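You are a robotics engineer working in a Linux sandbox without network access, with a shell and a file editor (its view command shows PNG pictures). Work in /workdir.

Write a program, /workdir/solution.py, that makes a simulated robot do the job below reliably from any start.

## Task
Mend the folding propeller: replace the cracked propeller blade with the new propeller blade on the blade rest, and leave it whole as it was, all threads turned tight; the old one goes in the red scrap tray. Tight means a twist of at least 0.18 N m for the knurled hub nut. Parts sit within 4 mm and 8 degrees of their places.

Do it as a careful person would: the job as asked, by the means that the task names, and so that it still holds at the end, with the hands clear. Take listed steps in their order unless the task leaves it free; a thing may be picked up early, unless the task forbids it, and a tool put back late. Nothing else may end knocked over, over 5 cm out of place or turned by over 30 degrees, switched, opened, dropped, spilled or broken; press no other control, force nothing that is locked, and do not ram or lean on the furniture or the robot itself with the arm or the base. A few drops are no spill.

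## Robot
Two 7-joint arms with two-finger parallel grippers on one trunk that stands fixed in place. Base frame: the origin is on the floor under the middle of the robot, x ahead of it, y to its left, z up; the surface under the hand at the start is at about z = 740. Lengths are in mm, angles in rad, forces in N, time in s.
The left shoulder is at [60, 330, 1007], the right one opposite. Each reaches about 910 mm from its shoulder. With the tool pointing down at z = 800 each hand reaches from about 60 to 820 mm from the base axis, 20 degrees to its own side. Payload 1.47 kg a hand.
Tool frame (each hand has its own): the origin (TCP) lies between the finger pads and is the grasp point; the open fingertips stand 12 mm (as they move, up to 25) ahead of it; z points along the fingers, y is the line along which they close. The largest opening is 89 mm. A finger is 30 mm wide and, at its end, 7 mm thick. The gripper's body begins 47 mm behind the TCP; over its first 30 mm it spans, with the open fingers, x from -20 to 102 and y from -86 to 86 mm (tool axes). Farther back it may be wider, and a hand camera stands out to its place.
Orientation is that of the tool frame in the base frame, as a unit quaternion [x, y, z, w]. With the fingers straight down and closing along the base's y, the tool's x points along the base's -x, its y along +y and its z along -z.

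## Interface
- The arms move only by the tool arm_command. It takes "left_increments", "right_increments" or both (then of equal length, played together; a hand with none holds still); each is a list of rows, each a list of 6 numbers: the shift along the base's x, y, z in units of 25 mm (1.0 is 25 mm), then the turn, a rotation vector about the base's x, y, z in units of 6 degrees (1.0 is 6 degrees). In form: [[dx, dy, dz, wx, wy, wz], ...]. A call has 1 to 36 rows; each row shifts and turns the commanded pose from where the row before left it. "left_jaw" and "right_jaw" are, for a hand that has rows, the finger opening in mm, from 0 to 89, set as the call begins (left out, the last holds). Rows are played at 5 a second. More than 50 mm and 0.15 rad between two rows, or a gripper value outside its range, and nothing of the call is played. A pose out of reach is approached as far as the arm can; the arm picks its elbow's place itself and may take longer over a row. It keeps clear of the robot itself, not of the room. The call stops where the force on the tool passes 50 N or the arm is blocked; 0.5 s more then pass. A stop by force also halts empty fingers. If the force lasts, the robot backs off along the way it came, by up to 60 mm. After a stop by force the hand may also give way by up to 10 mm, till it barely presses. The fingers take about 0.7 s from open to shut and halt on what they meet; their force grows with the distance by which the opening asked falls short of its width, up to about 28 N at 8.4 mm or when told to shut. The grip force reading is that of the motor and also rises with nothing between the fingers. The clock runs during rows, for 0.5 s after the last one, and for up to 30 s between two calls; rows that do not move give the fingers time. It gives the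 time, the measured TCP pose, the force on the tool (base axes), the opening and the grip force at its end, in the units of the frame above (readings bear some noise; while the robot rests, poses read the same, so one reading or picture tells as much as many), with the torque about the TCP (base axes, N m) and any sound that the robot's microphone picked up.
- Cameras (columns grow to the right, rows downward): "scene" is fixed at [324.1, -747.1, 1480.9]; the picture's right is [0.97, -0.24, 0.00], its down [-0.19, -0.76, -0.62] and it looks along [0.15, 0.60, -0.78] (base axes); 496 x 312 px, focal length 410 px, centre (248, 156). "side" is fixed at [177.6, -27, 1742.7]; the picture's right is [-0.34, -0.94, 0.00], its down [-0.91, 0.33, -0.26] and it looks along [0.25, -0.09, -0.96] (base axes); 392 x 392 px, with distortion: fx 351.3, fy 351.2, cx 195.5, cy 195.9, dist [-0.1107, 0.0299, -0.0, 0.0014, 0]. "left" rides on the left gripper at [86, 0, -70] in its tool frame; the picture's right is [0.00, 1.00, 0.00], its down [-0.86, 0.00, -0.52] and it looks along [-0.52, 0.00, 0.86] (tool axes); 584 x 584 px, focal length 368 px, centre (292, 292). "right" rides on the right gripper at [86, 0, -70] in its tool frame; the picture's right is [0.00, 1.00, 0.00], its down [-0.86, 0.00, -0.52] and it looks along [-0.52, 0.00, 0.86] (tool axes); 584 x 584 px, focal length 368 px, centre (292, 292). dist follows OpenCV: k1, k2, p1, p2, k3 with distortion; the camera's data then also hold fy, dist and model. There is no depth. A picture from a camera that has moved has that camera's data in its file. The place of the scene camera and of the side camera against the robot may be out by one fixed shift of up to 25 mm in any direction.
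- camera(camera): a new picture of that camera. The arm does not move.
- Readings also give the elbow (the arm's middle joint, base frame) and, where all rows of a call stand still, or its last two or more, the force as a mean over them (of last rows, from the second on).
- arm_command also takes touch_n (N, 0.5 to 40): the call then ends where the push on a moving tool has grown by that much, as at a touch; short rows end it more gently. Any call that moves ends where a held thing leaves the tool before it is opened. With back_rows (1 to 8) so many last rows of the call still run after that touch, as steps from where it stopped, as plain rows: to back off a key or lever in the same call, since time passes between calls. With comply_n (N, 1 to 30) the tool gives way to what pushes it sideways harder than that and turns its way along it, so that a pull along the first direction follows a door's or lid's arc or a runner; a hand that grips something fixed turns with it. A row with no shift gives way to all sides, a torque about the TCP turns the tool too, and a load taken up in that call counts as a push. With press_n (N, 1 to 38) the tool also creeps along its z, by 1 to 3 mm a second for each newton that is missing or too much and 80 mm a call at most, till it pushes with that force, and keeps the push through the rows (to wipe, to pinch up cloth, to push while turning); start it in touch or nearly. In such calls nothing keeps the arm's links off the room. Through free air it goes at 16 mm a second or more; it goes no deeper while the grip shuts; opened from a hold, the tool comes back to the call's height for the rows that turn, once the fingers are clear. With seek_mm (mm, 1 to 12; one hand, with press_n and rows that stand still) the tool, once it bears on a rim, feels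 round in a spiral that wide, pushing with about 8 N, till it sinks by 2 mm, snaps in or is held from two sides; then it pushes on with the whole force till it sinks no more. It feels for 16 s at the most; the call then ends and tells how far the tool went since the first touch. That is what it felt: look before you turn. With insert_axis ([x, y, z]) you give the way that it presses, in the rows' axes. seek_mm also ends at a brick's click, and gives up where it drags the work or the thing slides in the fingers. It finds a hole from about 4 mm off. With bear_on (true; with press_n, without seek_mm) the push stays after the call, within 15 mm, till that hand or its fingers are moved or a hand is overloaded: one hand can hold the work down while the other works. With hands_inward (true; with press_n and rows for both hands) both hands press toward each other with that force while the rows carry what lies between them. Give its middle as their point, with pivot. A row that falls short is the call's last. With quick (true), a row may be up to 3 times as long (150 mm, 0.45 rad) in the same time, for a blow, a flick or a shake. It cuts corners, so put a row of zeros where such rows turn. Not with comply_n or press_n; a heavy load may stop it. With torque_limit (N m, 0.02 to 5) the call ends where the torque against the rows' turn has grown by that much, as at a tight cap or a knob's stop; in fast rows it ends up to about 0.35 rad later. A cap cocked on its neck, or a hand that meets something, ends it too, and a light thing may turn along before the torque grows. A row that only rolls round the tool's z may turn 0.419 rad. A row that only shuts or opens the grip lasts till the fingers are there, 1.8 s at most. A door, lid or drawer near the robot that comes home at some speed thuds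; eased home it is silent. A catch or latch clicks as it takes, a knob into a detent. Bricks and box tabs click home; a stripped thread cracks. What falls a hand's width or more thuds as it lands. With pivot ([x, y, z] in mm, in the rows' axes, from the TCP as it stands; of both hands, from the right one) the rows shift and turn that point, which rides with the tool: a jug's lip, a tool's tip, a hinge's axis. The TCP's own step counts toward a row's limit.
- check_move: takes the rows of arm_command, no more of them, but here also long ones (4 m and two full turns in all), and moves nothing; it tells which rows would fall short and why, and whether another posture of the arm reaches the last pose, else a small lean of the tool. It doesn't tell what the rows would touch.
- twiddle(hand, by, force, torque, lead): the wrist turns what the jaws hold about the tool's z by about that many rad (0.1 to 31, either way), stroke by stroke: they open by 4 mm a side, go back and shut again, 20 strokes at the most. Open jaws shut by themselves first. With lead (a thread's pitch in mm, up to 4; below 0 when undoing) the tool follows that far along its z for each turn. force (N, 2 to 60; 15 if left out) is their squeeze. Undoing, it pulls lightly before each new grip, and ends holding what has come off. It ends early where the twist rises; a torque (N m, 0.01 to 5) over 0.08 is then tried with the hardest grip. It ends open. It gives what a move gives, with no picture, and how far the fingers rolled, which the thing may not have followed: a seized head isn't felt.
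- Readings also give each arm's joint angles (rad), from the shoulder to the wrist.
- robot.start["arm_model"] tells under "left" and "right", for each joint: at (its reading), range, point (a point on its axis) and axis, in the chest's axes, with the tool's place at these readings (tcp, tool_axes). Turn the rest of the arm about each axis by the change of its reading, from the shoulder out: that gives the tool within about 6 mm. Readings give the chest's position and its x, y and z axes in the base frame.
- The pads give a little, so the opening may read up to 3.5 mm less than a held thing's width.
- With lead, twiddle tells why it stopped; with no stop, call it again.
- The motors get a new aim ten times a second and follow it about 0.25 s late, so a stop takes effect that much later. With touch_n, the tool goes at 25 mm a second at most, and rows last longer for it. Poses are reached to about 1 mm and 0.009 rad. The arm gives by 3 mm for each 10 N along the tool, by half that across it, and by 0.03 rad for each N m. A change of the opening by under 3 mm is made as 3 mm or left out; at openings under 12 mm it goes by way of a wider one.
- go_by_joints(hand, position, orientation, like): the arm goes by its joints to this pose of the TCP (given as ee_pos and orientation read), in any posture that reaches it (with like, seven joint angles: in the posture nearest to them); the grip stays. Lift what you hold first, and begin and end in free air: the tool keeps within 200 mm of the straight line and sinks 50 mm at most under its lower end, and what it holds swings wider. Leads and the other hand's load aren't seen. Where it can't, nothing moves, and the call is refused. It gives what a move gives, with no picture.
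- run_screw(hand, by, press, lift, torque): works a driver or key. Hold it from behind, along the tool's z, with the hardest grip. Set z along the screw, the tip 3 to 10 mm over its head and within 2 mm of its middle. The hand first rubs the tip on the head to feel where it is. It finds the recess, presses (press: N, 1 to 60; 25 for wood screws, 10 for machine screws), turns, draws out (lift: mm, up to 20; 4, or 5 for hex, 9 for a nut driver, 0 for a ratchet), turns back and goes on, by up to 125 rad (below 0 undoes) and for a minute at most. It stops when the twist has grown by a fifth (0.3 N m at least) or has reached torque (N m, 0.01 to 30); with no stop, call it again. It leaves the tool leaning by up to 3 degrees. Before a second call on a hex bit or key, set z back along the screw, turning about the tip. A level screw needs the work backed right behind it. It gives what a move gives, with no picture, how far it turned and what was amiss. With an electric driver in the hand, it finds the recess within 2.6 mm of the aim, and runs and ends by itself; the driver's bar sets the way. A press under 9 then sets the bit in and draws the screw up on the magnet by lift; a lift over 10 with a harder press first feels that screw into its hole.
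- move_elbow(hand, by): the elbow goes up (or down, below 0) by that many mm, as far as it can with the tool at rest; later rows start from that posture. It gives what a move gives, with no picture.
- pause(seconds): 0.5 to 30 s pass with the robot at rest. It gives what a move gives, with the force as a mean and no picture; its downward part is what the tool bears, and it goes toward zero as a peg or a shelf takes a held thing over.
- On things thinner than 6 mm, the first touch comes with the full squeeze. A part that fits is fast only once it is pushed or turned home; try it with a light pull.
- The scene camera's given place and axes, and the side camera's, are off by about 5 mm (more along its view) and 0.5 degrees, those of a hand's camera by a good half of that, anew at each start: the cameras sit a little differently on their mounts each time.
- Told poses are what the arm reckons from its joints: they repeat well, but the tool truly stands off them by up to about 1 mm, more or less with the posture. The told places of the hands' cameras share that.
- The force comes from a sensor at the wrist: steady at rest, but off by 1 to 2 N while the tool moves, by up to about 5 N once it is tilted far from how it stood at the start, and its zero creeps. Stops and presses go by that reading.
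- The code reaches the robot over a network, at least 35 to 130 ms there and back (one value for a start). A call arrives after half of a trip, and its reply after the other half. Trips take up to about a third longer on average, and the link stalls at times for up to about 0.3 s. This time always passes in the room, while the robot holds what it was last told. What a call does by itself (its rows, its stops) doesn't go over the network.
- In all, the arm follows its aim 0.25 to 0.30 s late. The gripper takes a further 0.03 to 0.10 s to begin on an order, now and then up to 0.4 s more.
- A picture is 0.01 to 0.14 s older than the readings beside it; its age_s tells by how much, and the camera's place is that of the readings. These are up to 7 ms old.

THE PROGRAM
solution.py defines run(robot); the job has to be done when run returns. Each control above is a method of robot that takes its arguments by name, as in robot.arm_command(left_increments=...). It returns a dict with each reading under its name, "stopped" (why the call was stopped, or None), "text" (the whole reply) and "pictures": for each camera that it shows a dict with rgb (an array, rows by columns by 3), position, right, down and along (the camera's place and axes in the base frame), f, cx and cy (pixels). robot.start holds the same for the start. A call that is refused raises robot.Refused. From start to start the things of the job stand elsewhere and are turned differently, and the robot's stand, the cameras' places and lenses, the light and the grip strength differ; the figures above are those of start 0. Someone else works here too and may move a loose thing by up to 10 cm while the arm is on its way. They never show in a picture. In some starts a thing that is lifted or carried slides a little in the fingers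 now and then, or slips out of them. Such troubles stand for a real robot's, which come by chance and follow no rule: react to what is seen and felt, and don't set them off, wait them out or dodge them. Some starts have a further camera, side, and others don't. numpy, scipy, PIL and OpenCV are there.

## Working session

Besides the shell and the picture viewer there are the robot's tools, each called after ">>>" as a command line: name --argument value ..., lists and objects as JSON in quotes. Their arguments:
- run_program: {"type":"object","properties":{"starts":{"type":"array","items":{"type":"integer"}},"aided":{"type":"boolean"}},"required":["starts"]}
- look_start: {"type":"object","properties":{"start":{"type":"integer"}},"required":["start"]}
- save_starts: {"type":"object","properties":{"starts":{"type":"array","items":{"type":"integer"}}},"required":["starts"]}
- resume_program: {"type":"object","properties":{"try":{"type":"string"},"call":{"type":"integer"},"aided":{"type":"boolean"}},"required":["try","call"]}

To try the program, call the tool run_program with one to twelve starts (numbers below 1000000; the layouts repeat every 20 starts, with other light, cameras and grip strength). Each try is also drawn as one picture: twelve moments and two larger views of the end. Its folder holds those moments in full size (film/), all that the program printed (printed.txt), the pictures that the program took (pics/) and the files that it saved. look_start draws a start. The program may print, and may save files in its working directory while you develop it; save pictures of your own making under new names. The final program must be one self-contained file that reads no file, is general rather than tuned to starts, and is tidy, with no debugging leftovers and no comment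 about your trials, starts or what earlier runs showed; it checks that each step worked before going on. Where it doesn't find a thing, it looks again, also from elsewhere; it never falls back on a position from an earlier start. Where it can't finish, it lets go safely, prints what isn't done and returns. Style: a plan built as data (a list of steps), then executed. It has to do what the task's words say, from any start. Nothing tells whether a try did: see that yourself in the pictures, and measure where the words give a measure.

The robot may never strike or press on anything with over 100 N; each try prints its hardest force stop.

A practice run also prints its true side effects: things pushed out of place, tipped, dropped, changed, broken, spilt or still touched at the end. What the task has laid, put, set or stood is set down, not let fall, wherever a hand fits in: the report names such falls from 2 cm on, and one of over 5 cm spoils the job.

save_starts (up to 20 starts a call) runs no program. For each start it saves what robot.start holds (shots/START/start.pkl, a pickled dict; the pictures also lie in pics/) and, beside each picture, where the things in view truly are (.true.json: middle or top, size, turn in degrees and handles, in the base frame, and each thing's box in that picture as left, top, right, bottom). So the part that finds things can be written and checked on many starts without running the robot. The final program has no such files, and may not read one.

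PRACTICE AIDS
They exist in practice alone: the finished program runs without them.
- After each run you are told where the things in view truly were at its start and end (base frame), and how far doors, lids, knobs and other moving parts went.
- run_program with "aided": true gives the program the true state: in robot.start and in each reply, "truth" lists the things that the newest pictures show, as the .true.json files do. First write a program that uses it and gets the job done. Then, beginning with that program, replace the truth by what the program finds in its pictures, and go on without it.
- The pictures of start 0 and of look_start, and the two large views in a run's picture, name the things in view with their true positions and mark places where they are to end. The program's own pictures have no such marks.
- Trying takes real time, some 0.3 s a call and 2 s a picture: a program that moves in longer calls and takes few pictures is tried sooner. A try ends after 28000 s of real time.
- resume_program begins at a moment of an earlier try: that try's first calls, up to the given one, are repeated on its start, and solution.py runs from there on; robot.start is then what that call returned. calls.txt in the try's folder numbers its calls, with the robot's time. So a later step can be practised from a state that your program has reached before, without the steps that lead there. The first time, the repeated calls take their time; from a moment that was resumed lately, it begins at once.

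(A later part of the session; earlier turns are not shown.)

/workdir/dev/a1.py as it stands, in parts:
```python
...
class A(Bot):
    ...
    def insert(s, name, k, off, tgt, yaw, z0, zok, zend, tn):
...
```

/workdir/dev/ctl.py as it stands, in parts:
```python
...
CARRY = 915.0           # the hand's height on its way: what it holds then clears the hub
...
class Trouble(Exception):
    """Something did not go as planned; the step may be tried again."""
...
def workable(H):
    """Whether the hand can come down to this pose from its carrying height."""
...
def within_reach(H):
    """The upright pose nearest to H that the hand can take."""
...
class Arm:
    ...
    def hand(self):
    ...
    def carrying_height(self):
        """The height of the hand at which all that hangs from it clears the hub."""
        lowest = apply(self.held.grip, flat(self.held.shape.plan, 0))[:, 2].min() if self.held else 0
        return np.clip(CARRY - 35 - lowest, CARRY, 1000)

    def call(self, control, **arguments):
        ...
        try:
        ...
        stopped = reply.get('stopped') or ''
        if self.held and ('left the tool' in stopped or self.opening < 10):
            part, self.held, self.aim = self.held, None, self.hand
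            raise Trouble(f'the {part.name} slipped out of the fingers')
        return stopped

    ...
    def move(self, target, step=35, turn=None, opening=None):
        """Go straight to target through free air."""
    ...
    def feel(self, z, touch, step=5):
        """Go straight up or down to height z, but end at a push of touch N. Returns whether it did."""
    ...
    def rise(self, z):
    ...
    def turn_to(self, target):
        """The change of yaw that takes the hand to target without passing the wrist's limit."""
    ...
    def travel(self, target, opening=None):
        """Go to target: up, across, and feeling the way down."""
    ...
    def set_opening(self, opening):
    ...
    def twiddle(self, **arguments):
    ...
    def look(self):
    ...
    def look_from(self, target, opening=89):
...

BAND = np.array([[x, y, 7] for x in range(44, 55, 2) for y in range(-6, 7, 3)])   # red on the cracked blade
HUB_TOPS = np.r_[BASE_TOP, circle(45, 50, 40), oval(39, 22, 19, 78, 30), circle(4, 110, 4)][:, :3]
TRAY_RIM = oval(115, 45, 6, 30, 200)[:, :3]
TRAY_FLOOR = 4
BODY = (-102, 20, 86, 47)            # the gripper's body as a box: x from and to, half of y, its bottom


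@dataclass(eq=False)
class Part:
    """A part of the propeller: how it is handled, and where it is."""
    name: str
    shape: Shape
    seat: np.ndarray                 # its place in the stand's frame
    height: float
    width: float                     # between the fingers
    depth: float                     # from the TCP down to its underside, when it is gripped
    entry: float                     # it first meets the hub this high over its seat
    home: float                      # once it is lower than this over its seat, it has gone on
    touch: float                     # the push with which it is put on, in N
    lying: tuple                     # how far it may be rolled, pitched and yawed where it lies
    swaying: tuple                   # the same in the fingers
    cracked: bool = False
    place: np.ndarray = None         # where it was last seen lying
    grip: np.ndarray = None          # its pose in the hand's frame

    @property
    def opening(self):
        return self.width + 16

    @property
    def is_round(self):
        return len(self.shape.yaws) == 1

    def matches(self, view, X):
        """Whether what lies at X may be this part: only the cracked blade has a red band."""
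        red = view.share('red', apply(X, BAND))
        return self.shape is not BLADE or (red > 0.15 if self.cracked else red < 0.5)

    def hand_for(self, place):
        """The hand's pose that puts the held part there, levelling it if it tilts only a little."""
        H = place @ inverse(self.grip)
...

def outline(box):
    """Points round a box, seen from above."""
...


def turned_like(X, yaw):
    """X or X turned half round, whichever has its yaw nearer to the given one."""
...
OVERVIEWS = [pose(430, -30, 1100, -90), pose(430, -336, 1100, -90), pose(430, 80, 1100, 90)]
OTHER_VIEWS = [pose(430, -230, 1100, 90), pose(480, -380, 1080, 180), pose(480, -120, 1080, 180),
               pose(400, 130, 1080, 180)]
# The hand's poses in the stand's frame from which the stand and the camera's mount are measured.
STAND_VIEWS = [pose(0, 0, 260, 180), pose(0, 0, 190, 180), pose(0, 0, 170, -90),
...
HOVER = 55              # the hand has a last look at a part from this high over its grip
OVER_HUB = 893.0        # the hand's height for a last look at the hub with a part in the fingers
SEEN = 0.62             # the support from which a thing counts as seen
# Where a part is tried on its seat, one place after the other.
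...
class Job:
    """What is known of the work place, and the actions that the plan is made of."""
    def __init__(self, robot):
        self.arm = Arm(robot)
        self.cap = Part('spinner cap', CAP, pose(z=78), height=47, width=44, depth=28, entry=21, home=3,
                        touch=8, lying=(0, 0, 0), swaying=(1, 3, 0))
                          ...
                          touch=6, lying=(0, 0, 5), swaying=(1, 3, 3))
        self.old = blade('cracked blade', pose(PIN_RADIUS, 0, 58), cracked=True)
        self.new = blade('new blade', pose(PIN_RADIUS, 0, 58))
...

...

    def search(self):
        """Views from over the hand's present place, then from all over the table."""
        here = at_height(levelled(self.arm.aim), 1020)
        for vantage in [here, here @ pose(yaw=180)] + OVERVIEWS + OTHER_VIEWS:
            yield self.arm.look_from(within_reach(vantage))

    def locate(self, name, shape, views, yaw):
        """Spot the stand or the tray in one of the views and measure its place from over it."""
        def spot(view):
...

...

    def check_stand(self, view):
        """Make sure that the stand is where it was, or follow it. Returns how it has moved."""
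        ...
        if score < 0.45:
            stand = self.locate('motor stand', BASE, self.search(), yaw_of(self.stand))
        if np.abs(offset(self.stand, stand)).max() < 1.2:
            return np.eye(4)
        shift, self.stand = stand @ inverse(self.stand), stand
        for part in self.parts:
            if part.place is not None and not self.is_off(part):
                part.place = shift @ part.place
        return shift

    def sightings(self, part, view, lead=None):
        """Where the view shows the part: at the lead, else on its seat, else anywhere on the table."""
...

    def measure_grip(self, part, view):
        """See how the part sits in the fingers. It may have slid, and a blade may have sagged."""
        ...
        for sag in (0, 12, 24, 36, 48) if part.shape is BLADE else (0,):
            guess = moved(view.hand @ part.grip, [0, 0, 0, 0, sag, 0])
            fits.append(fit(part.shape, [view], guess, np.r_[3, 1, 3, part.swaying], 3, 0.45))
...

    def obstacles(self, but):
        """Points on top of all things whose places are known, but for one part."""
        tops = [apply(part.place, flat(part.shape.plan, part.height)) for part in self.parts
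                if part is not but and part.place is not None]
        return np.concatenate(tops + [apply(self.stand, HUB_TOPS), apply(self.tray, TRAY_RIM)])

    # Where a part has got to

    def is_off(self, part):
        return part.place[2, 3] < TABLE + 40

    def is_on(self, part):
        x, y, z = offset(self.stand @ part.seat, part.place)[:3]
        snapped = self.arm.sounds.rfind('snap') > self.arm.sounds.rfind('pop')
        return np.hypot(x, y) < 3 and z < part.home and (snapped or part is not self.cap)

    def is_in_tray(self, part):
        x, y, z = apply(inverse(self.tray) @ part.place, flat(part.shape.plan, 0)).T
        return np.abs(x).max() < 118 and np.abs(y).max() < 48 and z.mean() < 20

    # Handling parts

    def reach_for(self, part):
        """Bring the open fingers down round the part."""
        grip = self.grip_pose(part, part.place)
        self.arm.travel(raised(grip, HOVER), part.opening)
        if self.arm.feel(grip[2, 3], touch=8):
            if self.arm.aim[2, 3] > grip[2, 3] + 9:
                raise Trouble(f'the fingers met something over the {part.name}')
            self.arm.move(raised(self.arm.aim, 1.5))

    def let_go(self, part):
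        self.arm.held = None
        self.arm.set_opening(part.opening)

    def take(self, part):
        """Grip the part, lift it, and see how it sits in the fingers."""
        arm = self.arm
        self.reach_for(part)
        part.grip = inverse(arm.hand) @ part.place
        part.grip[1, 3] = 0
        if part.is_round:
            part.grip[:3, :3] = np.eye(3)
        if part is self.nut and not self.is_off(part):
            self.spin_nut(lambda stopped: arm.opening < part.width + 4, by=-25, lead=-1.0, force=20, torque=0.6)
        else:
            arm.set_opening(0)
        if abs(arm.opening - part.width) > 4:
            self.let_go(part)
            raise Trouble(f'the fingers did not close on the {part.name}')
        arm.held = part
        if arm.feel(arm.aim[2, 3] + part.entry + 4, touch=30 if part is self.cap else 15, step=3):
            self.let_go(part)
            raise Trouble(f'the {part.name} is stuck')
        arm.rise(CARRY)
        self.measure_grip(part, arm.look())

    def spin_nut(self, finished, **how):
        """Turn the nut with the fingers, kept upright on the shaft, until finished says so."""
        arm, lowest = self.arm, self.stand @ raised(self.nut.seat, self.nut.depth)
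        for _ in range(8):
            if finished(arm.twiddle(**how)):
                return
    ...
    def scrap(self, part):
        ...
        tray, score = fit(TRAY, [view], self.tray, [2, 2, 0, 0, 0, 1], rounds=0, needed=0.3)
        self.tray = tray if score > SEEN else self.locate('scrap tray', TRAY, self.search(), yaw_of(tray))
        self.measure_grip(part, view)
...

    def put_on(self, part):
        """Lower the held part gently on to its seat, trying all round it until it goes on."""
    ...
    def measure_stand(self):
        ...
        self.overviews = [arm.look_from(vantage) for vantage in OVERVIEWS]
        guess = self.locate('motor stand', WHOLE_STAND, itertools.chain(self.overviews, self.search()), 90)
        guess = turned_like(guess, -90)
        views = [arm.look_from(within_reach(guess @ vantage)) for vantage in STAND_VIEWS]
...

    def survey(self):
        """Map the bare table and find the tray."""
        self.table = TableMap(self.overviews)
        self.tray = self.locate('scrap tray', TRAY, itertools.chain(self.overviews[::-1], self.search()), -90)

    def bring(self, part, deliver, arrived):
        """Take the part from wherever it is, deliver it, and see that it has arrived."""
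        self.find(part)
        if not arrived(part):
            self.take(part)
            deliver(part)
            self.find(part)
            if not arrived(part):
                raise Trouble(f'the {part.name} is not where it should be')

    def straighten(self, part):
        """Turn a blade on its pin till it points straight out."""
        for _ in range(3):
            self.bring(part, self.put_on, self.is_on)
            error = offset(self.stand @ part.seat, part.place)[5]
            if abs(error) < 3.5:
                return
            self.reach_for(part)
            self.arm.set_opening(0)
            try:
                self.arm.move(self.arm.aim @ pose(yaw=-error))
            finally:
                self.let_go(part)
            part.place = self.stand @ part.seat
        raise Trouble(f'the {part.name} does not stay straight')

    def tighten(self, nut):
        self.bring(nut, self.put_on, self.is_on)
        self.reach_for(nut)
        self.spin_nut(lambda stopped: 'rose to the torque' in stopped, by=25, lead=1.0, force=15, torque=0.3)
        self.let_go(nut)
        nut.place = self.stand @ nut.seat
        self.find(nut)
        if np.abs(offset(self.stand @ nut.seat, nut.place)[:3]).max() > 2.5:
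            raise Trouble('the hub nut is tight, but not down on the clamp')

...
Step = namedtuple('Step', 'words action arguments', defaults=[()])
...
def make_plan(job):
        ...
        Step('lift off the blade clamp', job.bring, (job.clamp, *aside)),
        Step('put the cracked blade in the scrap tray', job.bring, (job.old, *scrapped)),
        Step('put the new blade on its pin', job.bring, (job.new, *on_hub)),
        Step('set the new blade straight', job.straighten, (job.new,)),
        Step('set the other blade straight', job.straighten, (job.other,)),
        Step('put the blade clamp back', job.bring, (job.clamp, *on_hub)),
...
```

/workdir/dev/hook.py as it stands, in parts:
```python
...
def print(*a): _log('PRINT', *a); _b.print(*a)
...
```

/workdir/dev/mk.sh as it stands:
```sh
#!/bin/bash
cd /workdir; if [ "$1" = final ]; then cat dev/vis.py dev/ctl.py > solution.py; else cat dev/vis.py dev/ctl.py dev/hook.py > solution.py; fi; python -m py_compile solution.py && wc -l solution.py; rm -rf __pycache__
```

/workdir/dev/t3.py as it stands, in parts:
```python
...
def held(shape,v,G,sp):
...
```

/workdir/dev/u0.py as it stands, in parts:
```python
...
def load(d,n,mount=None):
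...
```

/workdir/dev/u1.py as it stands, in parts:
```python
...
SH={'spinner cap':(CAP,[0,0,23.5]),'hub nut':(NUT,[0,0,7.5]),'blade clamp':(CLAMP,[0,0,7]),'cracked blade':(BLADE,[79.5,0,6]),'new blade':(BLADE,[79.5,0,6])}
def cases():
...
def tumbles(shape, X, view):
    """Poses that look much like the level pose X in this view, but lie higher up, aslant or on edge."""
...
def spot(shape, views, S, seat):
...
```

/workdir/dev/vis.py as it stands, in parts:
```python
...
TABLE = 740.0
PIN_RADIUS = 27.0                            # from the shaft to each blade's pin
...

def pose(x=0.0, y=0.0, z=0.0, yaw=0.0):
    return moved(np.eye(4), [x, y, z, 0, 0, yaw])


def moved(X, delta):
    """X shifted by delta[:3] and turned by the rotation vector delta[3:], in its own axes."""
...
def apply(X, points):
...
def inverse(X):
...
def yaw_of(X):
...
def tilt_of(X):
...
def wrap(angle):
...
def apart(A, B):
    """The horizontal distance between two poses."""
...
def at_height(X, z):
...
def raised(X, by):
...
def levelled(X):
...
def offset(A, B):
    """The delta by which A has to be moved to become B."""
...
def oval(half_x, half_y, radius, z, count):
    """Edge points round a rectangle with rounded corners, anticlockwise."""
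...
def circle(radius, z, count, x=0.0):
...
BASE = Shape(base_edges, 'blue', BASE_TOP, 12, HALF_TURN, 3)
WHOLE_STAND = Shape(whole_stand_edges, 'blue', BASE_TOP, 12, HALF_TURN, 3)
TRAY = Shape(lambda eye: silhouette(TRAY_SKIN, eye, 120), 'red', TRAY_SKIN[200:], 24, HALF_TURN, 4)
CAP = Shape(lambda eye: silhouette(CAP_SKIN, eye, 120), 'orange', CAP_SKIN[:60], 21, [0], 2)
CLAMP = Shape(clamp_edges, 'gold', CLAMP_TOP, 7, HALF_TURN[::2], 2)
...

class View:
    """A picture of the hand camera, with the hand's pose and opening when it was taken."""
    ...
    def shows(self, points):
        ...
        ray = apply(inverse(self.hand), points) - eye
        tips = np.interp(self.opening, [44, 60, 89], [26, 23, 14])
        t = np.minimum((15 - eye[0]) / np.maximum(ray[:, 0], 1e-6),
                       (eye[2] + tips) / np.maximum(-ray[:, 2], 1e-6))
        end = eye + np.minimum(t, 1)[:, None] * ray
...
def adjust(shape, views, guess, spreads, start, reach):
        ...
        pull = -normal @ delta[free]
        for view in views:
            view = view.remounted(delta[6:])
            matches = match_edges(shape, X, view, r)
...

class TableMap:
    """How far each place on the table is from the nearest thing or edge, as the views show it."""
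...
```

```bash
cd /workdir && python - <<'E'
import glob,re,collections,numpy as np
R=collections.defaultdict(list)
for d in glob.glob('runs/01[56]_*'):
    L=open(d+'/log.txt').read().split('\n')
    for i,l in enumerate(L):
        m=re.match(r'\s+FIT (\w+) (borne_out|measure_grip|check_stand|scrap) pic(\d+) s=(\S+) col=(\S+) X=\[(.*?)\]',l)
        if m and not L[i+1].startswith('    FIT '+m[1]+' '+m[2]) and 'start54' not in d:
            X=[float(x) for x in m[6].split()]
            R[m[1],m[2],'hub' if X[2]>790 else 'table'].append((float(m[4]),float(m[5])))
for k,v in sorted(R.items()):
    v=np.array(v); s=np.sort(v[:,0]); print(k,len(v),'low s',s[:7],'median',np.median(s),'min col (s>.62)',np.sort(v[v[:,0]>.62,1])[:3])
E
```

```text
('BASE', 'check_stand', 'table') 467 low s [0.64 0.66 0.68 0.68 0.68 0.68 0.68] median 0.77 min col (s>.62) [0.39 0.39 0.41]
('BLADE', 'borne_out', 'hub') 89 low s [0.67 0.68 0.68 0.69 0.69 0.69 0.7 ] median 0.75 min col (s>.62) [0.24 0.36 0.38]
('BLADE', 'borne_out', 'table') 97 low s [0.26 0.29 0.35 0.4  0.4  0.4  0.41] median 0.91 min col (s>.62) [0.64 0.73 0.78]
('BLADE', 'measure_grip', 'hub') 94 low s [0.41 0.71 0.73 0.77 0.78 0.81 0.81] median 0.89 min col (s>.62) [0.27 0.31 0.32]
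('CAP', 'borne_out', 'hub') 44 low s [0.81 0.83 0.85 0.86 0.86 0.87 0.87] median 0.9 min col (s>.62) [1. 1. 1.]
('CAP', 'borne_out', 'table') 53 low s [0.85 0.85 0.85 0.86 0.86 0.87 0.87] median 0.9 min col (s>.62) [0.98 0.98 0.99]
('CAP', 'measure_grip', 'hub') 198 low s [0.72 0.73 0.74 0.74 0.74 0.75 0.75] median 0.82 min col (s>.62) [0.93 0.93 0.93]
('CLAMP', 'borne_out', 'hub') 47 low s [0.75 0.77 0.77 0.77 0.78 0.78 0.78] median 0.84 min col (s>.62) [0.92 0.95 0.95]
('CLAMP', 'borne_out', 'table') 52 low s [0.29 0.31 0.33 0.78 0.79 0.83 0.84] median 0.89 min col (s>.62) [0.63 0.68 0.69]
('CLAMP', 'measure_grip', 'hub') 69 low s [0.76 0.79 0.79 0.8  0.8  0.8  0.81] median 0.85 min col (s>.62) [0.92 0.93 0.96]
('NUT', 'borne_out', 'hub') 67 low s [0.79 0.79 0.79 0.8  0.8  0.8  0.81] median 0.85 min col (s>.62) [1. 1. 1.]
('NUT', 'borne_out', 'table') 50 low s [0.24 0.25 0.39 0.82 0.82 0.82 0.83] median 0.91 min col (s>.62) [0.   0.   0.61]
('NUT', 'measure_grip', 'hub') 67 low s [0.87 0.88 0.88 0.88 0.89 0.89 0.89] median 0.93 min col (s>.62) [0. 0. 0.]
('TRAY', 'scrap', 'table') 22 low s [0.76 0.78 0.79 0.79 0.81 0.81 0.83] median 0.86 min col (s>.62) [0.74 0.74 0.78]
```

```bash
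cd /workdir && python - <<'E'
p='dev/vis.py'; s=open(p).read()
def rep(a,b):
    global s
    assert s.count(a)==1,(s.count(a),a); s=s.replace(a,b)
rep("""def pose(x=0.0, y=0.0, z=0.0, yaw=0.0):
    return moved(np.eye(4), [x, y, z, 0, 0, yaw])
""","""def pose(x=0.0, y=0.0, z=0.0, yaw=0.0, pitch=0.0, roll=0.0):
    X = np.eye(4)
    X[:3, :3] = Rotation.from_euler('ZYX', [yaw, pitch, roll], degrees=True).as_matrix()
    X[:3, 3] = x, y, z
    return X
""")
rep("""        tips = np.interp(self.opening, [44, 60, 89], [26, 23, 14])
        t = np.minimum((15 - eye[0]) / np.maximum(ray[:, 0], 1e-6),
                       (eye[2] + tips) / np.maximum(-ray[:, 2], 1e-6))""","""        t = np.minimum((15 - eye[0]) / np.maximum(ray[:, 0], 1e-6),
                       (eye[2] + fingertips(self.opening) + 1) / np.maximum(-ray[:, 2], 1e-6))""")
rep("""class View:""","""def fingertips(opening):
    \"\"\"How far the fingertips stand under the TCP.\"\"\"
    return np.interp(opening, [44, 60, 89], [25, 22, 13])


class View:""")
rep("""class TableMap:""","""def tumbles(shape, view):
    \"\"\"Rough poses of the shape in the view: lying on the table, or higher up, aslant or on edge.\"\"\"
    eye = view.camera[:3, 3]

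    def lifted(point, by):
        return point + (eye - point) * by / (eye[2] - point[2])

    if shape is not BLADE:
        return [pose(*lifted(X[:3, 3], by), yaw_of(X)) for z in (TABLE + 15, TABLE + 75)
                for X in candidates(shape, view, z) for by in (-15, 0, 15, 30)]
    poses = []
    for X, rises in itertools.product(candidates(shape, view, TABLE + 4),
                                      ((0, 0), (12, 0), (0, 25), (35, 0), (65, 0), (55, 45))):
        root, tip = map(lifted, apply(X, [[0, 0, 6], [170, 0, 6]]), rises)
        dx, dy, dz = tip - root
        yaw, pitch = np.degrees(np.arctan2([dy, -dz], [dx, np.hypot(dx, dy)]))
        poses += [pose(*(root + tip) / 2, yaw, pitch, roll) @ pose(-85, 0, -6) for roll in (0, -45, 45, 90)]
    return poses


class TableMap:""")
open(p,'w').write(s)

p='dev/ctl.py'; s=open(p).read()
def between(a,b,new):
    global s
    i=s.index(a); j=s.index(b,i); s=s[:i]+new+s[j:]
rep("""        if self.held and ('left the tool' in stopped or self.opening < 10):
            part, self.held, self.aim = self.held, None, self.hand
""","""        if self.held and ('left the tool' in stopped or self.opening < 1):
            part, self.held, self.aim = self.held, None, self.hand
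            part.place = None
""")
rep("""        lowest = apply(self.held.grip, flat(self.held.shape.plan, 0))[:, 2].min() if self.held else 0
        return np.clip(CARRY - 35 - lowest, CARRY, 1000)""","""        return np.clip(CARRY + self.held.hang - 38, CARRY, 1000) if self.held else CARRY""")

between("BAND = np.array","def outline(box)",'''BAND = np.array([[x, y, 7] for x in range(44, 55, 2) for y in range(-6, 7, 3)])   # red on the cracked blade
# Points on top of the stand: its foot, the block on that, the motor, the hub's plate, the pins and the shaft.
STAND_TOPS = np.r_[plane_grid((-80, 81), (-55, 56), 12, 10).reshape(-1, 3),
                   np.r_[oval(13, 7, 1, 40, 12) + [0, 43, 0, 0, 0, 0], circle(30, 50, 24), oval(38, 22, 19, 58, 24),
                         circle(3, 78, 4, PIN_RADIUS), circle(3, 78, 4, -PIN_RADIUS), circle(3, 110, 4)][:, :3]]
TRAY_RIM = oval(115, 45, 6, 30, 200)[:, :3]
TRAY_FLOOR = 4
BODY = (-102, 20, 86, 47)            # the gripper's body as a box: x from and to, half of y, its bottom

# A way to grip a part: how far along it, the hand's yaw on it, the TCP's height over its underside
# and its width there. A spare hold only serves to get the part out of an awkward place.
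Hold = namedtuple('Hold', 'along turn depth width spare', defaults=[False])


@dataclass(eq=False)
class Part:
    """A part of the propeller: how it is handled, and where it is."""
    name: str
    shape: Shape
    seat: np.ndarray                 # its place in the stand's frame
    height: float
    holds: list
    entry: float                     # it first meets the hub this high over its seat
    home: float                      # once it is lower than this over its seat, it has gone on
    touch: float                     # the push with which it is put on, in N
    lying: tuple                     # how far it may be rolled, pitched and yawed where it lies
    swaying: tuple                   # the same in the fingers
    cracked: bool = False

    def __post_init__(self):
        self.place = None                           # where it was last seen lying
        self.hold = self.holds[0]
        self.grip = pose(z=-self.hold.depth)        # its pose in the hand's frame
        self.tried = []                             # the holds tried since it was last got hold of

    @property
    def opening(self):
        return min(self.hold.width + 16, 89)

    @property
    def is_round(self):
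        return len(self.shape.yaws) == 1

    @property
    def hang(self):
        """How far under the TCP the held part, or else the fingers, reach."""
        return max(-apply(self.grip, flat(self.shape.plan, 0))[:, 2].min(), fingertips(self.hold.width))

    @property
    def sits_well(self):
        return not self.hold.spare and tilt_of(self.grip) < 8 and self.grip[2, 3] > -self.hold.depth - 12

    def matches(self, view, X):
        """Whether what lies at X has this part's colours. Bare metal may have any, as it mirrors."""
        if self.shape is BLADE:
            red = view.share('red', apply(X, BAND))
            return red > 0.15 if self.cracked else red < 0.5
        return self.shape is NUT or colour_share(self.shape, X, view) > 0.3

    def hand_at(self, place, hold):
        """The upright pose of the hand that has this hold on the part lying at this place."""
        x, y, z = apply(place, [hold.along, 0, 6])
        return pose(x, y, max(z - 6 + hold.depth, TABLE + fingertips(hold.width)), yaw_of(place) + hold.turn)

    def hand_for(self, place):
        """The hand's pose that puts the held part there."""
        return place @ inverse(self.grip)

    def held_boxes(self):
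        """The room that the hand takes with the part in it."""
        x, y, _ = apply(self.grip, flat(self.shape.plan, 0)).T
        return hand_boxes(self.hold) + [(x.min(), x.max(), np.abs(y).max(), -self.hold.depth)]

    def tops(self):
        return apply(self.place, flat(self.shape.plan, self.height))


def round_holds(depth, width):
    return [Hold(0, turn, depth, width) for turn in sorted(range(-150, 181, 30), key=abs)]


def blade(name, seat, cracked=False):
    holds = [Hold(0, turn, 26.5, 23) for turn in (0, 180)]
    holds += [Hold(along, turn, 16, 31, spare=True) for along in (80, 55, 105, 130) for turn in (0, 180)]
    return Part(name, BLADE, seat, 12, holds, entry=20, home=5, touch=6, lying=(7, 3, 4), swaying=(4, 3, 4),
                cracked=cracked)


def hand_boxes(hold):
    """The room that the hand takes, opened for this hold, as boxes like BODY that reach upward."""
    half = hold.width / 2 + 8
    return [BODY, (-20, 20, half + 33, 22), (-15, 15, half + 13, -fingertips(hold.width))]


def gap(H, boxes, points):
    """The least distance from the points to the boxes of a hand at H; below 0 if some are inside."""
    x, y, z = apply(inverse(H), points).T
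    return min(np.max([back - x, x - front, np.abs(y) - half, bottom - z], axis=0).min()
               for back, front, half, bottom in boxes)


''')
rep("""OTHER_VIEWS = [pose(430, -230, 1100, 90), pose(480, -380, 1080, 180), pose(480, -120, 1080, 180),
               pose(400, 130, 1080, 180)]
""","""SEARCH_SPOTS = [(430, -330), (430, -110), (400, 110), (400, -550), (610, -410), (600, -190), (260, -220)]
""")
rep("SEEN = 0.62 ","SEEN = 0.6  ")
between("        self.cap = Part(","        self.old = blade",'''        self.cap = Part('spinner cap', CAP, pose(z=78), 47, round_holds(28, 44),
                        entry=21, home=3, touch=8, lying=(1, 1, 0), swaying=(1, 3, 0))
        self.nut = Part('hub nut', NUT, pose(z=84), 15, round_holds(27, 26),
                        entry=26, home=16, touch=4, lying=(1, 1, 0), swaying=(1, 3, 0))
        self.clamp = Part('blade clamp', CLAMP, pose(z=70), 14,
                          [Hold(0, 0, 25, 44), Hold(0, 180, 25, 44),
                           Hold(0, 90, 19, 73, spare=True), Hold(0, -90, 19, 73, spare=True)],
                          entry=40, home=3, touch=6, lying=(1, 1, 5), swaying=(1, 3, 3))
''')
between("    def search(self)","    def locate(",'''    def search(self):
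        """Pairs of views from opposite sides: first of the place under the hand, then of all the table."""
        arm = self.arm
        for x, y in [arm.aim[:2, 3]] + SEARCH_SPOTS:
            vantages = [within_reach(pose(x, y, 1040, yaw)) for yaw in (90, -90)]
            yield [arm.look_from(H) for H in sorted(vantages, key=lambda H: abs(arm.turn_to(H)))]

''')
rep("""    def locate(self, name, shape, views, yaw):
        \"\"\"Spot the stand or the tray in one of the views and measure its place from over it.\"\"\"""","""    def locate(self, name, shape, yaw, views=()):
        \"\"\"Spot the stand or the tray in one of the views, or search for it, and measure it from over it.\"\"\"""")
rep("""        for view in views:
            place = spot(view)""","""        for view in itertools.chain(views, itertools.chain.from_iterable(self.search())):
            place = spot(view)""")
rep("self.locate('motor stand', BASE, self.search(), yaw_of(self.stand))","self.locate('motor stand', BASE, yaw_of(self.stand))")
rep("self.locate('scrap tray', TRAY, self.search(), yaw_of(tray))","self.locate('scrap tray', TRAY, yaw_of(tray))")
rep("self.locate('motor stand', WHOLE_STAND, itertools.chain(self.overviews, self.search()), 90)\n        guess = turned_like(guess, -90)","self.locate('motor stand', WHOLE_STAND, -90, self.overviews)")
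rep("""        shift, self.stand = stand @ inverse(self.stand), stand
        for part in self.parts:
            if part.place is not None and not self.is_off(part):
                part.place = shift @ part.place
        return shift
""","""        shift = stand @ inverse(self.stand)
        for part in self.parts:
            if part.place is not None and self.on_hub(part.place):
                part.place = shift @ part.place
        self.stand = stand
        return shift
""")
between("    def sightings(self","    def measure_grip",'''    def sightings(self, part, views):
        """The places at which the views agree in showing the part, however it lies; the best first."""
        twins = [other.place[:3, 3] for other in self.parts
                 if other is not part and other.shape is part.shape and other.place is not None]
        spread = [5, 5, 6, 12, 8, 0 if part.is_round else 5]

        def best(guesses, rounds, count):
            fits = sorted((fit(part.shape, views, X, spread, rounds) for X in guesses), key=lambda f: -f[1])
            return [(X, score) for X, score in fits if any(part.matches(view, X) for view in views)
                    and all(np.linalg.norm(X[:3, 3] - twin) > 20 for twin in twins)][:count]

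        rough = best([X for view in views for X in tumbles(part.shape, view)], rounds=0, count=4)
        return [X for X, score in best([X for X, _ in rough], rounds=2, count=2) if score > 0.55]

    def plan_grip(self, part, place):
        """Choose the hold on the part at this place for which the hand has room. Returns the hand's pose."""
        obstacles = self.obstacles(part)

        def merit(hold):
            H = part.hand_at(place, hold)
            room = 0 if self.on_axis(part, place) else (
                min(gap(H, hand_boxes(hold), obstacles), 8)
                + 0.3 * min(self.table.clearance(apply(H, outline(BODY))).min(), 10))
            suits_seat = part.is_round or workable(part.hand_at(self.stand @ part.seat, hold))
            return (room + 5 * suits_seat + 100 * workable(H) - 0.02 * abs(hold.turn) - 12 * hold.spare
                    - 6 * part.tried.count(hold))

        part.hold = max(part.holds, key=merit)
        return part.hand_at(place, part.hold)

    def look_closely(self, part, lead):
        """Look for the part from just over the lead. Returns whether it is there."""
        for _ in range(3):
            view = self.arm.look_from(raised(self.plan_grip(part, lead), HOVER), part.opening)
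            if self.on_hub(lead):
                lead = self.check_stand(view) @ lead
            spread = [4, 4, 3]
            if self.on_axis(part, lead):
                lead, spread = pose(*(self.stand @ part.seat)[:2, 3], lead[2, 3], yaw_of(lead)), [0.2, 0.2, 3]
            lead, score = fit(part.shape, [view], lead, np.r_[spread, part.lying], 2, needed=0.4)
            if score < SEEN or not part.matches(view, lead):
                return False
            part.place = lead
            if np.abs(offset(view.hand, raised(self.plan_grip(part, lead), HOVER))).max() < 8:
                return True
        return False

    def find(self, part):
        """Measure the part's place, searching for it if it is not where it was last seen."""
        if part.place is not None and self.look_closely(part, part.place):
            return
        yaw = yaw_of(self.arm.aim @ part.grip if part.place is None else part.place)
        for views in self.search():
            for lead in self.sightings(part, views):
                if self.look_closely(part, lead if part.shape is BLADE else turned_like(lead, yaw)):
                    return
        raise Trouble(f'the {part.name} is nowhere to be seen')

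''')
rep("guess = moved(view.hand @ part.grip, [0, 0, 0, 0, sag, 0])","guess = view.hand @ part.grip @ pose(pitch=sag)")
between("    def obstacles(self","    def is_in_tray",'''    def obstacles(self, but):
        """Points on top of all things whose places are known, but for one part."""
        tops = [part.tops() for part in self.parts if part is not but and part.place is not None]
        return np.concatenate(tops + [apply(self.stand, STAND_TOPS), apply(self.tray, TRAY_RIM)])

    # Where a part has got to

    def on_hub(self, place):
        return apart(place, self.stand) < 50 and place[2, 3] > TABLE + 50

    def on_axis(self, part, place):
        """Whether a part at this place sits upright on its own shaft or pin."""
        return self.on_hub(place) and apart(place, self.stand @ part.seat) < 3 and tilt_of(place) < 12

    def is_on(self, part):
        low = part.place[2, 3] < TABLE + part.seat[2, 3] + part.home
        snapped = self.arm.sounds.rfind('snap') > self.arm.sounds.rfind('pop')
        return self.on_axis(part, part.place) and low and (snapped or part is not self.cap)

    def is_off(self, part):
        return part.place[2, 3] < TABLE + 4 and tilt_of(part.place) < 8

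''')
between("    def reach_for(self","    def put_on(self",'''    def reach_for(self, part):
        """Bring the open fingers down round the part."""
        grip = self.plan_grip(part, part.place)
        part.tried.append(part.hold)
        self.arm.travel(raised(grip, HOVER), part.opening)
        if self.arm.feel(grip[2, 3], touch=8):
            if self.arm.aim[2, 3] > grip[2, 3] + 9:
                raise Trouble(f'the fingers met something over the {part.name}')
            self.arm.move(raised(self.arm.aim, 1.5))

    def let_go(self, part):
        self.arm.held = None
        self.arm.set_opening(part.opening)

    def take(self, part):
        """Grip the part, lift it, and see how it sits in the fingers."""
        arm = self.arm
        self.reach_for(part)
        relative = inverse(arm.hand) @ part.place
        yaw, pitch, roll = Rotation.from_matrix(relative[:3, :3]).as_euler('ZYX', degrees=True)
        on_edge = abs(roll) > 45
        part.grip = pose(relative[0, 3], 0, relative[2, 3], *((0, 0) if part.is_round else (yaw, pitch)), 90 * on_edge)
        if part is self.nut and self.is_on(part):
            self.unscrew()
        else:
            arm.set_opening(0)
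        if not (1 if part.hold.spare or on_edge else part.hold.width - 9) < arm.opening < part.hold.width + 5:
            self.let_go(part)
            raise Trouble(f'the fingers did not close on the {part.name}')
        arm.held = part
        if arm.feel(arm.aim[2, 3] + part.entry + 4, touch=30 if part is self.cap else 15, step=3):
            self.let_go(part)
            raise Trouble(f'the {part.name} is stuck')
        part.tried.clear()
        arm.rise(arm.carrying_height)
        if not (part.hold.spare or on_edge):
            self.measure_grip(part, arm.look())

    def unscrew(self):
        """Get the nut off its thread and into the fingers. High up, it may be lying loose already."""
        arm, nut = self.arm, self.nut
        if nut.place[2, 3] > TABLE + nut.seat[2, 3] + 4:
            arm.set_opening(0)
            if not arm.feel(arm.aim[2, 3] + 6, touch=5, step=2):
                return
        self.spin_nut(lambda stopped: arm.opening < nut.hold.width + 4, by=-25, lead=-1.0, force=20, torque=0.6)

    def spin_nut(self, finished, **how):
        """Turn the nut with the fingers, kept upright on the shaft, until finished says so."""
        arm, lowest = self.arm, self.stand @ raised(self.nut.seat, self.nut.hold.depth)
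        for _ in range(6):
            if finished(arm.twiddle(**how)):
                return
            self.let_go(self.nut)
            arm.move(pose(*lowest[:2, 3], max(arm.aim[2, 3], lowest[2, 3]), yaw_of(arm.aim)))
        raise Trouble('the hub nut turns without getting anywhere')

    def lay(self, part, H, floor):
        """Lower the held part under the hand's pose H till it rests on the floor, and let go of it."""
        arm = self.arm
        arm.travel(at_height(H, floor + part.hang + 20))
        arm.feel(floor + fingertips(part.hold.width) - 8, touch=3, step=2)
        if arm.hand[2, 3] > floor + part.hang + 11:
            raise Trouble(f'something lies where the {part.name} was to go')
        part.place = at_height(levelled(arm.hand @ part.grip), floor)
        self.let_go(part)

    def set_aside(self, part):
        """Lay the held part on bare table, near by and with room for the hand."""
        spots, boxes = self.table.grid[::3, ::3].reshape(-1, 3), part.held_boxes()
        low, high = np.concatenate([outline(box) for box in boxes[2:]]), outline(BODY)
        options = []
        for turn in range(-150, 181, 30):
            H = pose(yaw=yaw_of(self.stand) + turn)
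            swing = abs(self.arm.turn_to(pose(*self.arm.aim[:3, 3]) @ H))
            room, headroom = (self.table.clearance(spots[:, None] + apply(H, p)).min(1) for p in (low, high))
            merit = (5 * np.minimum(room, 40) + 8 * np.minimum(headroom, 12)
                     - 0.2 * np.linalg.norm(spots[:, :2] - self.arm.aim[:2, 3], axis=1) - 0.1 * swing)
            options += [(merit[k], *spots[k], yaw_of(H)) for k in np.flatnonzero(room > 12)]
        obstacles = np.vstack([self.obstacles(part)] + self.used_spots)
        for _, *spot in sorted(options, reverse=True):
            H = raised(pose(*spot), fingertips(part.hold.width))
            if workable(H) and gap(H, boxes, obstacles) > 24:
                self.used_spots.append([*spot[:2], TABLE + 30])
                return self.lay(part, H, TABLE)
        raise Trouble(f'there is no room on the table for the {part.name}')

    def tray_spot(self, part):
        """The hand's pose in the tray at which it and the held blade have most room."""
        places = [self.tray @ pose(0, y, TRAY_FLOOR, way + yaw) @ pose(x) for way in (0, 180)
                  for yaw in (-8, -4, 0, 4, 8) for x in (-88, -78, -68) for y in range(-16, 17, 4)]
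        rim, obstacles, boxes = apply(self.tray, TRAY_RIM), self.obstacles(part), part.held_boxes()

        def merit(H):
            return (3 * min(gap(H, boxes, rim), 4) + min(gap(H, boxes, obstacles), 12)
                    - 0.02 * abs(self.arm.turn_to(H)) + 100 * workable(H))

        return max((place @ inverse(levelled(part.grip)) for place in places), key=merit)

    def scrap(self, part):
        """Lay the held blade in the tray."""
        view = self.arm.look_from(at_height(self.tray_spot(part), CARRY))
        tray, score = fit(TRAY, [view], self.tray, [2, 2, 0, 0, 0, 1], rounds=0, needed=0.3)
        self.tray = tray if score > SEEN else self.locate('scrap tray', TRAY, yaw_of(tray))
        self.measure_grip(part, view)
        self.lay(part, self.tray_spot(part), TABLE + TRAY_FLOOR)

    def seat_for(self, part):
        """The held part's seat, turned so that the hand can get there."""
        if not part.sits_well:
            raise Trouble(f'the {part.name} has slid in the fingers')
        for turn in (0,) if part.shape is BLADE else (0, 180):
            seat = self.stand @ part.seat @ pose(yaw=turn)
            if workable(part.hand_for(seat)):
                return seat
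        raise Trouble(f'the {part.name} cannot be put on the way it is held')

''')
between("    def survey(self)","    def tighten(",'''    def survey(self):
        """Map the bare table, and find the tray and the new blade."""
        self.table = TableMap(self.overviews)
        self.tray = self.locate('scrap tray', TRAY, -90, self.overviews[::-1])
        leads = (lead for view in self.overviews for lead in self.sightings(self.new, [view]))
        self.new.place = next(leads, None)
        self.find(self.new)

    def bring(self, part, deliver, arrived):
        """Take the part from wherever it is and deliver it, until it is seen to have arrived."""
        self.find(part)
        for _ in range(4):
            if arrived(part):
                return
            self.take(part)
            (deliver if part.sits_well else self.set_aside)(part)
            self.find(part)
        if not arrived(part):
            raise Trouble(f'the {part.name} does not stay where it is put')

    def fold(self, part, angle):
        """Turn a blade on its pin till it stands at this angle from straight out."""
        for _ in range(4):
            self.bring(part, self.put_on, self.is_on)
            goal = self.stand @ part.seat @ pose(yaw=angle)
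            error = wrap(yaw_of(part.place) - yaw_of(goal))
            if abs(error) < 3.5:
                return
            self.reach_for(part)
            self.arm.set_opening(0)
            try:
                self.arm.move(self.arm.aim @ pose(yaw=-error))
            finally:
                part.place = levelled(part.place) @ pose(yaw=yaw_of(self.arm.hand) - part.hold.turn - yaw_of(part.place))
                self.let_go(part)
            part.tried.clear()
        raise Trouble(f'the {part.name} does not stay as it is turned')

    def clear_tray(self):
        """Fold the other blade aside if it hangs where the hand has to go down into the tray."""
        H = self.tray_spot(self.old)
        if gap(H, self.old.held_boxes(), self.other.tops()) < 4:
            self.fold(self.other, -35 * np.sign(offset(self.stand @ self.other.seat, H)[1]))

''')
rep("""        Step('put the cracked blade in""","""        Step('make room over the scrap tray', job.clear_tray),
        Step('put the cracked blade in""")
rep("job.straighten, (job.new,)","job.fold, (job.new, 0)")
rep("job.straighten, (job.other,)","job.fold, (job.other, 0)")
open(p,'w').write(s)
E
dev/mk.sh; cat > dev/u2.py <<'E'
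import sys; sys.path.insert(0,'dev'); exec(open('dev/u1.py').read().split("def tumbles")[0])
class R:
    start={'right_ee_pos':[400,0,1000],'right_orientation':[0,1,0,0]}
def work(c):
    d,name,a,b,t,S=c; shape,mid=SH[name]; V=[load(d,a),load(d,b)]; t0=time.process_time()
    job=Job(R); job.stand=S; job.other.place=S@job.other.seat; part=[p for p in job.parts if p.name==name][0]
    F=job.sightings(part,V)
    if not F: return f"{d[-3:]} {name:14s} none tilt {t['tilt']}"
    X=F[0]; e=apply(X,mid)-t['centre']
    return f"{d[-3:]} {name:14s} s={np.mean([support(shape,X,v) for v in V]):.2f} err={e.round(0)} tilt {tilt_of(X):.0f}/{t['tilt']} true={(apply(inverse(S),t['centre'])).round(0)} cpu {time.process_time()-t0:.0f}"
if __name__=='__main__':
    from multiprocessing import Pool
    cv2.setNumThreads(1)
    C=sorted([c for c in cases() if len(sys.argv)<2 or sys.argv[1] in c[1]],key=lambda c:c[1])
    with Pool(os.cpu_count()) as p:
        for r in p.imap(work,C): print(r)
E
OMP_NUM_THREADS=1 timeout 550 python dev/u2.py 2>&1 | tail -50
```

```text
1266 solution.py
100 blade clamp    s=0.89 err=[-0.  0. -0.] tilt 18/18 true=[48. 77. 14.] cpu 3
101 blade clamp    none tilt 44
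104 blade clamp    s=0.85 err=[ 0.  0. -0.] tilt 13/13 true=[  0. -84.  15.] cpu 3
105 blade clamp    s=0.73 err=[-1. -0.  0.] tilt 0/0 true=[-0.  0. 77.] cpu 5
106 blade clamp    s=0.81 err=[1. 0. 1.] tilt 0/0 true=[ 1. -1. 77.] cpu 5
107 blade clamp    s=0.79 err=[-0. -0.  0.] tilt 1/0 true=[ 0.  1. 77.] cpu 5
108 blade clamp    s=0.68 err=[1. 2. 5.] tilt 12/168 true=[46. 74. 11.] cpu 5
109 blade clamp    s=0.84 err=[-1. -1.  1.] tilt 0/0 true=[-1.  1. 77.] cpu 5
100 cracked blade  s=0.90 err=[-1.  1. -1.] tilt 39/40 true=[101.  -1.  43.] cpu 9
101 cracked blade  s=0.91 err=[-2. -1. -3.] tilt 16/164 true=[ 76. -31.  20.] cpu 8
102 cracked blade  s=0.86 err=[-1. -0. -0.] tilt 19/20 true=[102.   9.  13.] cpu 8
105 cracked blade  s=0.89 err=[-1.  0.  0.] tilt 16/163 true=[111.  19.  12.] cpu 8
106 cracked blade  s=0.80 err=[1. 1. 1.] tilt 5/6 true=[  77. -100.    4.] cpu 10
107 cracked blade  s=0.67 err=[-0.  0.  0.] tilt 90/90 true=[103.   1.  37.] cpu 9
109 cracked blade  s=0.88 err=[-0. -1. -0.] tilt 16/17 true=[78.  9. 16.] cpu 8
100 hub nut        s=0.64 err=[-1.  1.  1.] tilt 2/0 true=[ -1. 134.   7.] cpu 2
101 hub nut        s=0.82 err=[-1. -0. -2.] tilt 1/0 true=[11. 45. 47.] cpu 2
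102 hub nut        s=0.83 err=[-1. -1. -0.] tilt 2/180 true=[-106.   97.    7.] cpu 2
103 hub nut        s=0.93 err=[-0. -1.  0.] tilt 1/0 true=[-1.  0. 97.] cpu 2
104 hub nut        s=0.82 err=[ 0.  1. -0.] tilt 3/0 true=[-116.   63.    7.] cpu 2
105 hub nut        s=0.92 err=[-1. -0.  1.] tilt 1/0 true=[-0.  1. 97.] cpu 2
106 hub nut        s=0.74 err=[ 2. -1.  2.] tilt 7/0 true=[ -6. -47.  21.] cpu 2
107 hub nut        s=0.70 err=[-1.  0.  0.] tilt 13/0 true=[-50.  23.  21.] cpu 2
108 hub nut        s=0.55 err=[ 5.  3. 17.] tilt 12/90 true=[ -68. -126.   20.] cpu 2
109 hub nut        s=0.82 err=[-0. -1.  1.] tilt 0/0 true=[-33.  -7.  85.] cpu 2
100 new blade      s=0.85 err=[-1.  0. -1.] tilt 22/21 true=[101. -49.  13.] cpu 8
101 new blade      s=0.69 err=[-1. -0. -3.] tilt 90/90 true=[102.  -3.  38.] cpu 10
102 new blade      s=0.82 err=[-1. -0.  0.] tilt 5/6 true=[99. 82.  4.] cpu 9
104 new blade      s=0.80 err=[ 0. -0. -1.] tilt 10/9 true=[101. -26.  16.] cpu 9
105 new blade      s=0.91 err=[-1.  0. -1.] tilt 4/175 true=[112.  73.   4.] cpu 8
106 new blade      s=0.80 err=[1. 1. 0.] tilt 90/90 true=[105.  -8.  37.] cpu 10
107 new blade      s=0.77 err=[-1. -1. -0.] tilt 16/16 true=[105.  25.  13.] cpu 10
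108 new blade      s=0.87 err=[-0.  1. -0.] tilt 5/175 true=[114.  66.   4.] cpu 7
109 new blade      s=0.79 err=[ 0. -1.  0.] tilt 12/11 true=[124. -13.  13.] cpu 10
100 spinner cap    s=0.91 err=[-1.  1. -0.] tilt 0/0 true=[  1.   1. 103.] cpu 2
102 spinner cap    s=0.87 err=[-1. -0. -1.] tilt 0/0 true=[ -0.   0. 103.] cpu 2
104 spinner cap    s=0.87 err=[ 1.  0. -1.] tilt 1/0 true=[  1.  -1. 103.] cpu 2
105 spinner cap    s=0.92 err=[-1.  0. -1.] tilt 0/0 true=[ -0.   1. 103.] cpu 2
106 spinner cap    s=0.89 err=[ 0.  0. -1.] tilt 1/0 true=[  1.  -1. 103.] cpu 2
108 spinner cap    s=0.91 err=[-0.  1. -0.] tilt 0/0 true=[  1.  -1. 103.] cpu 2
```

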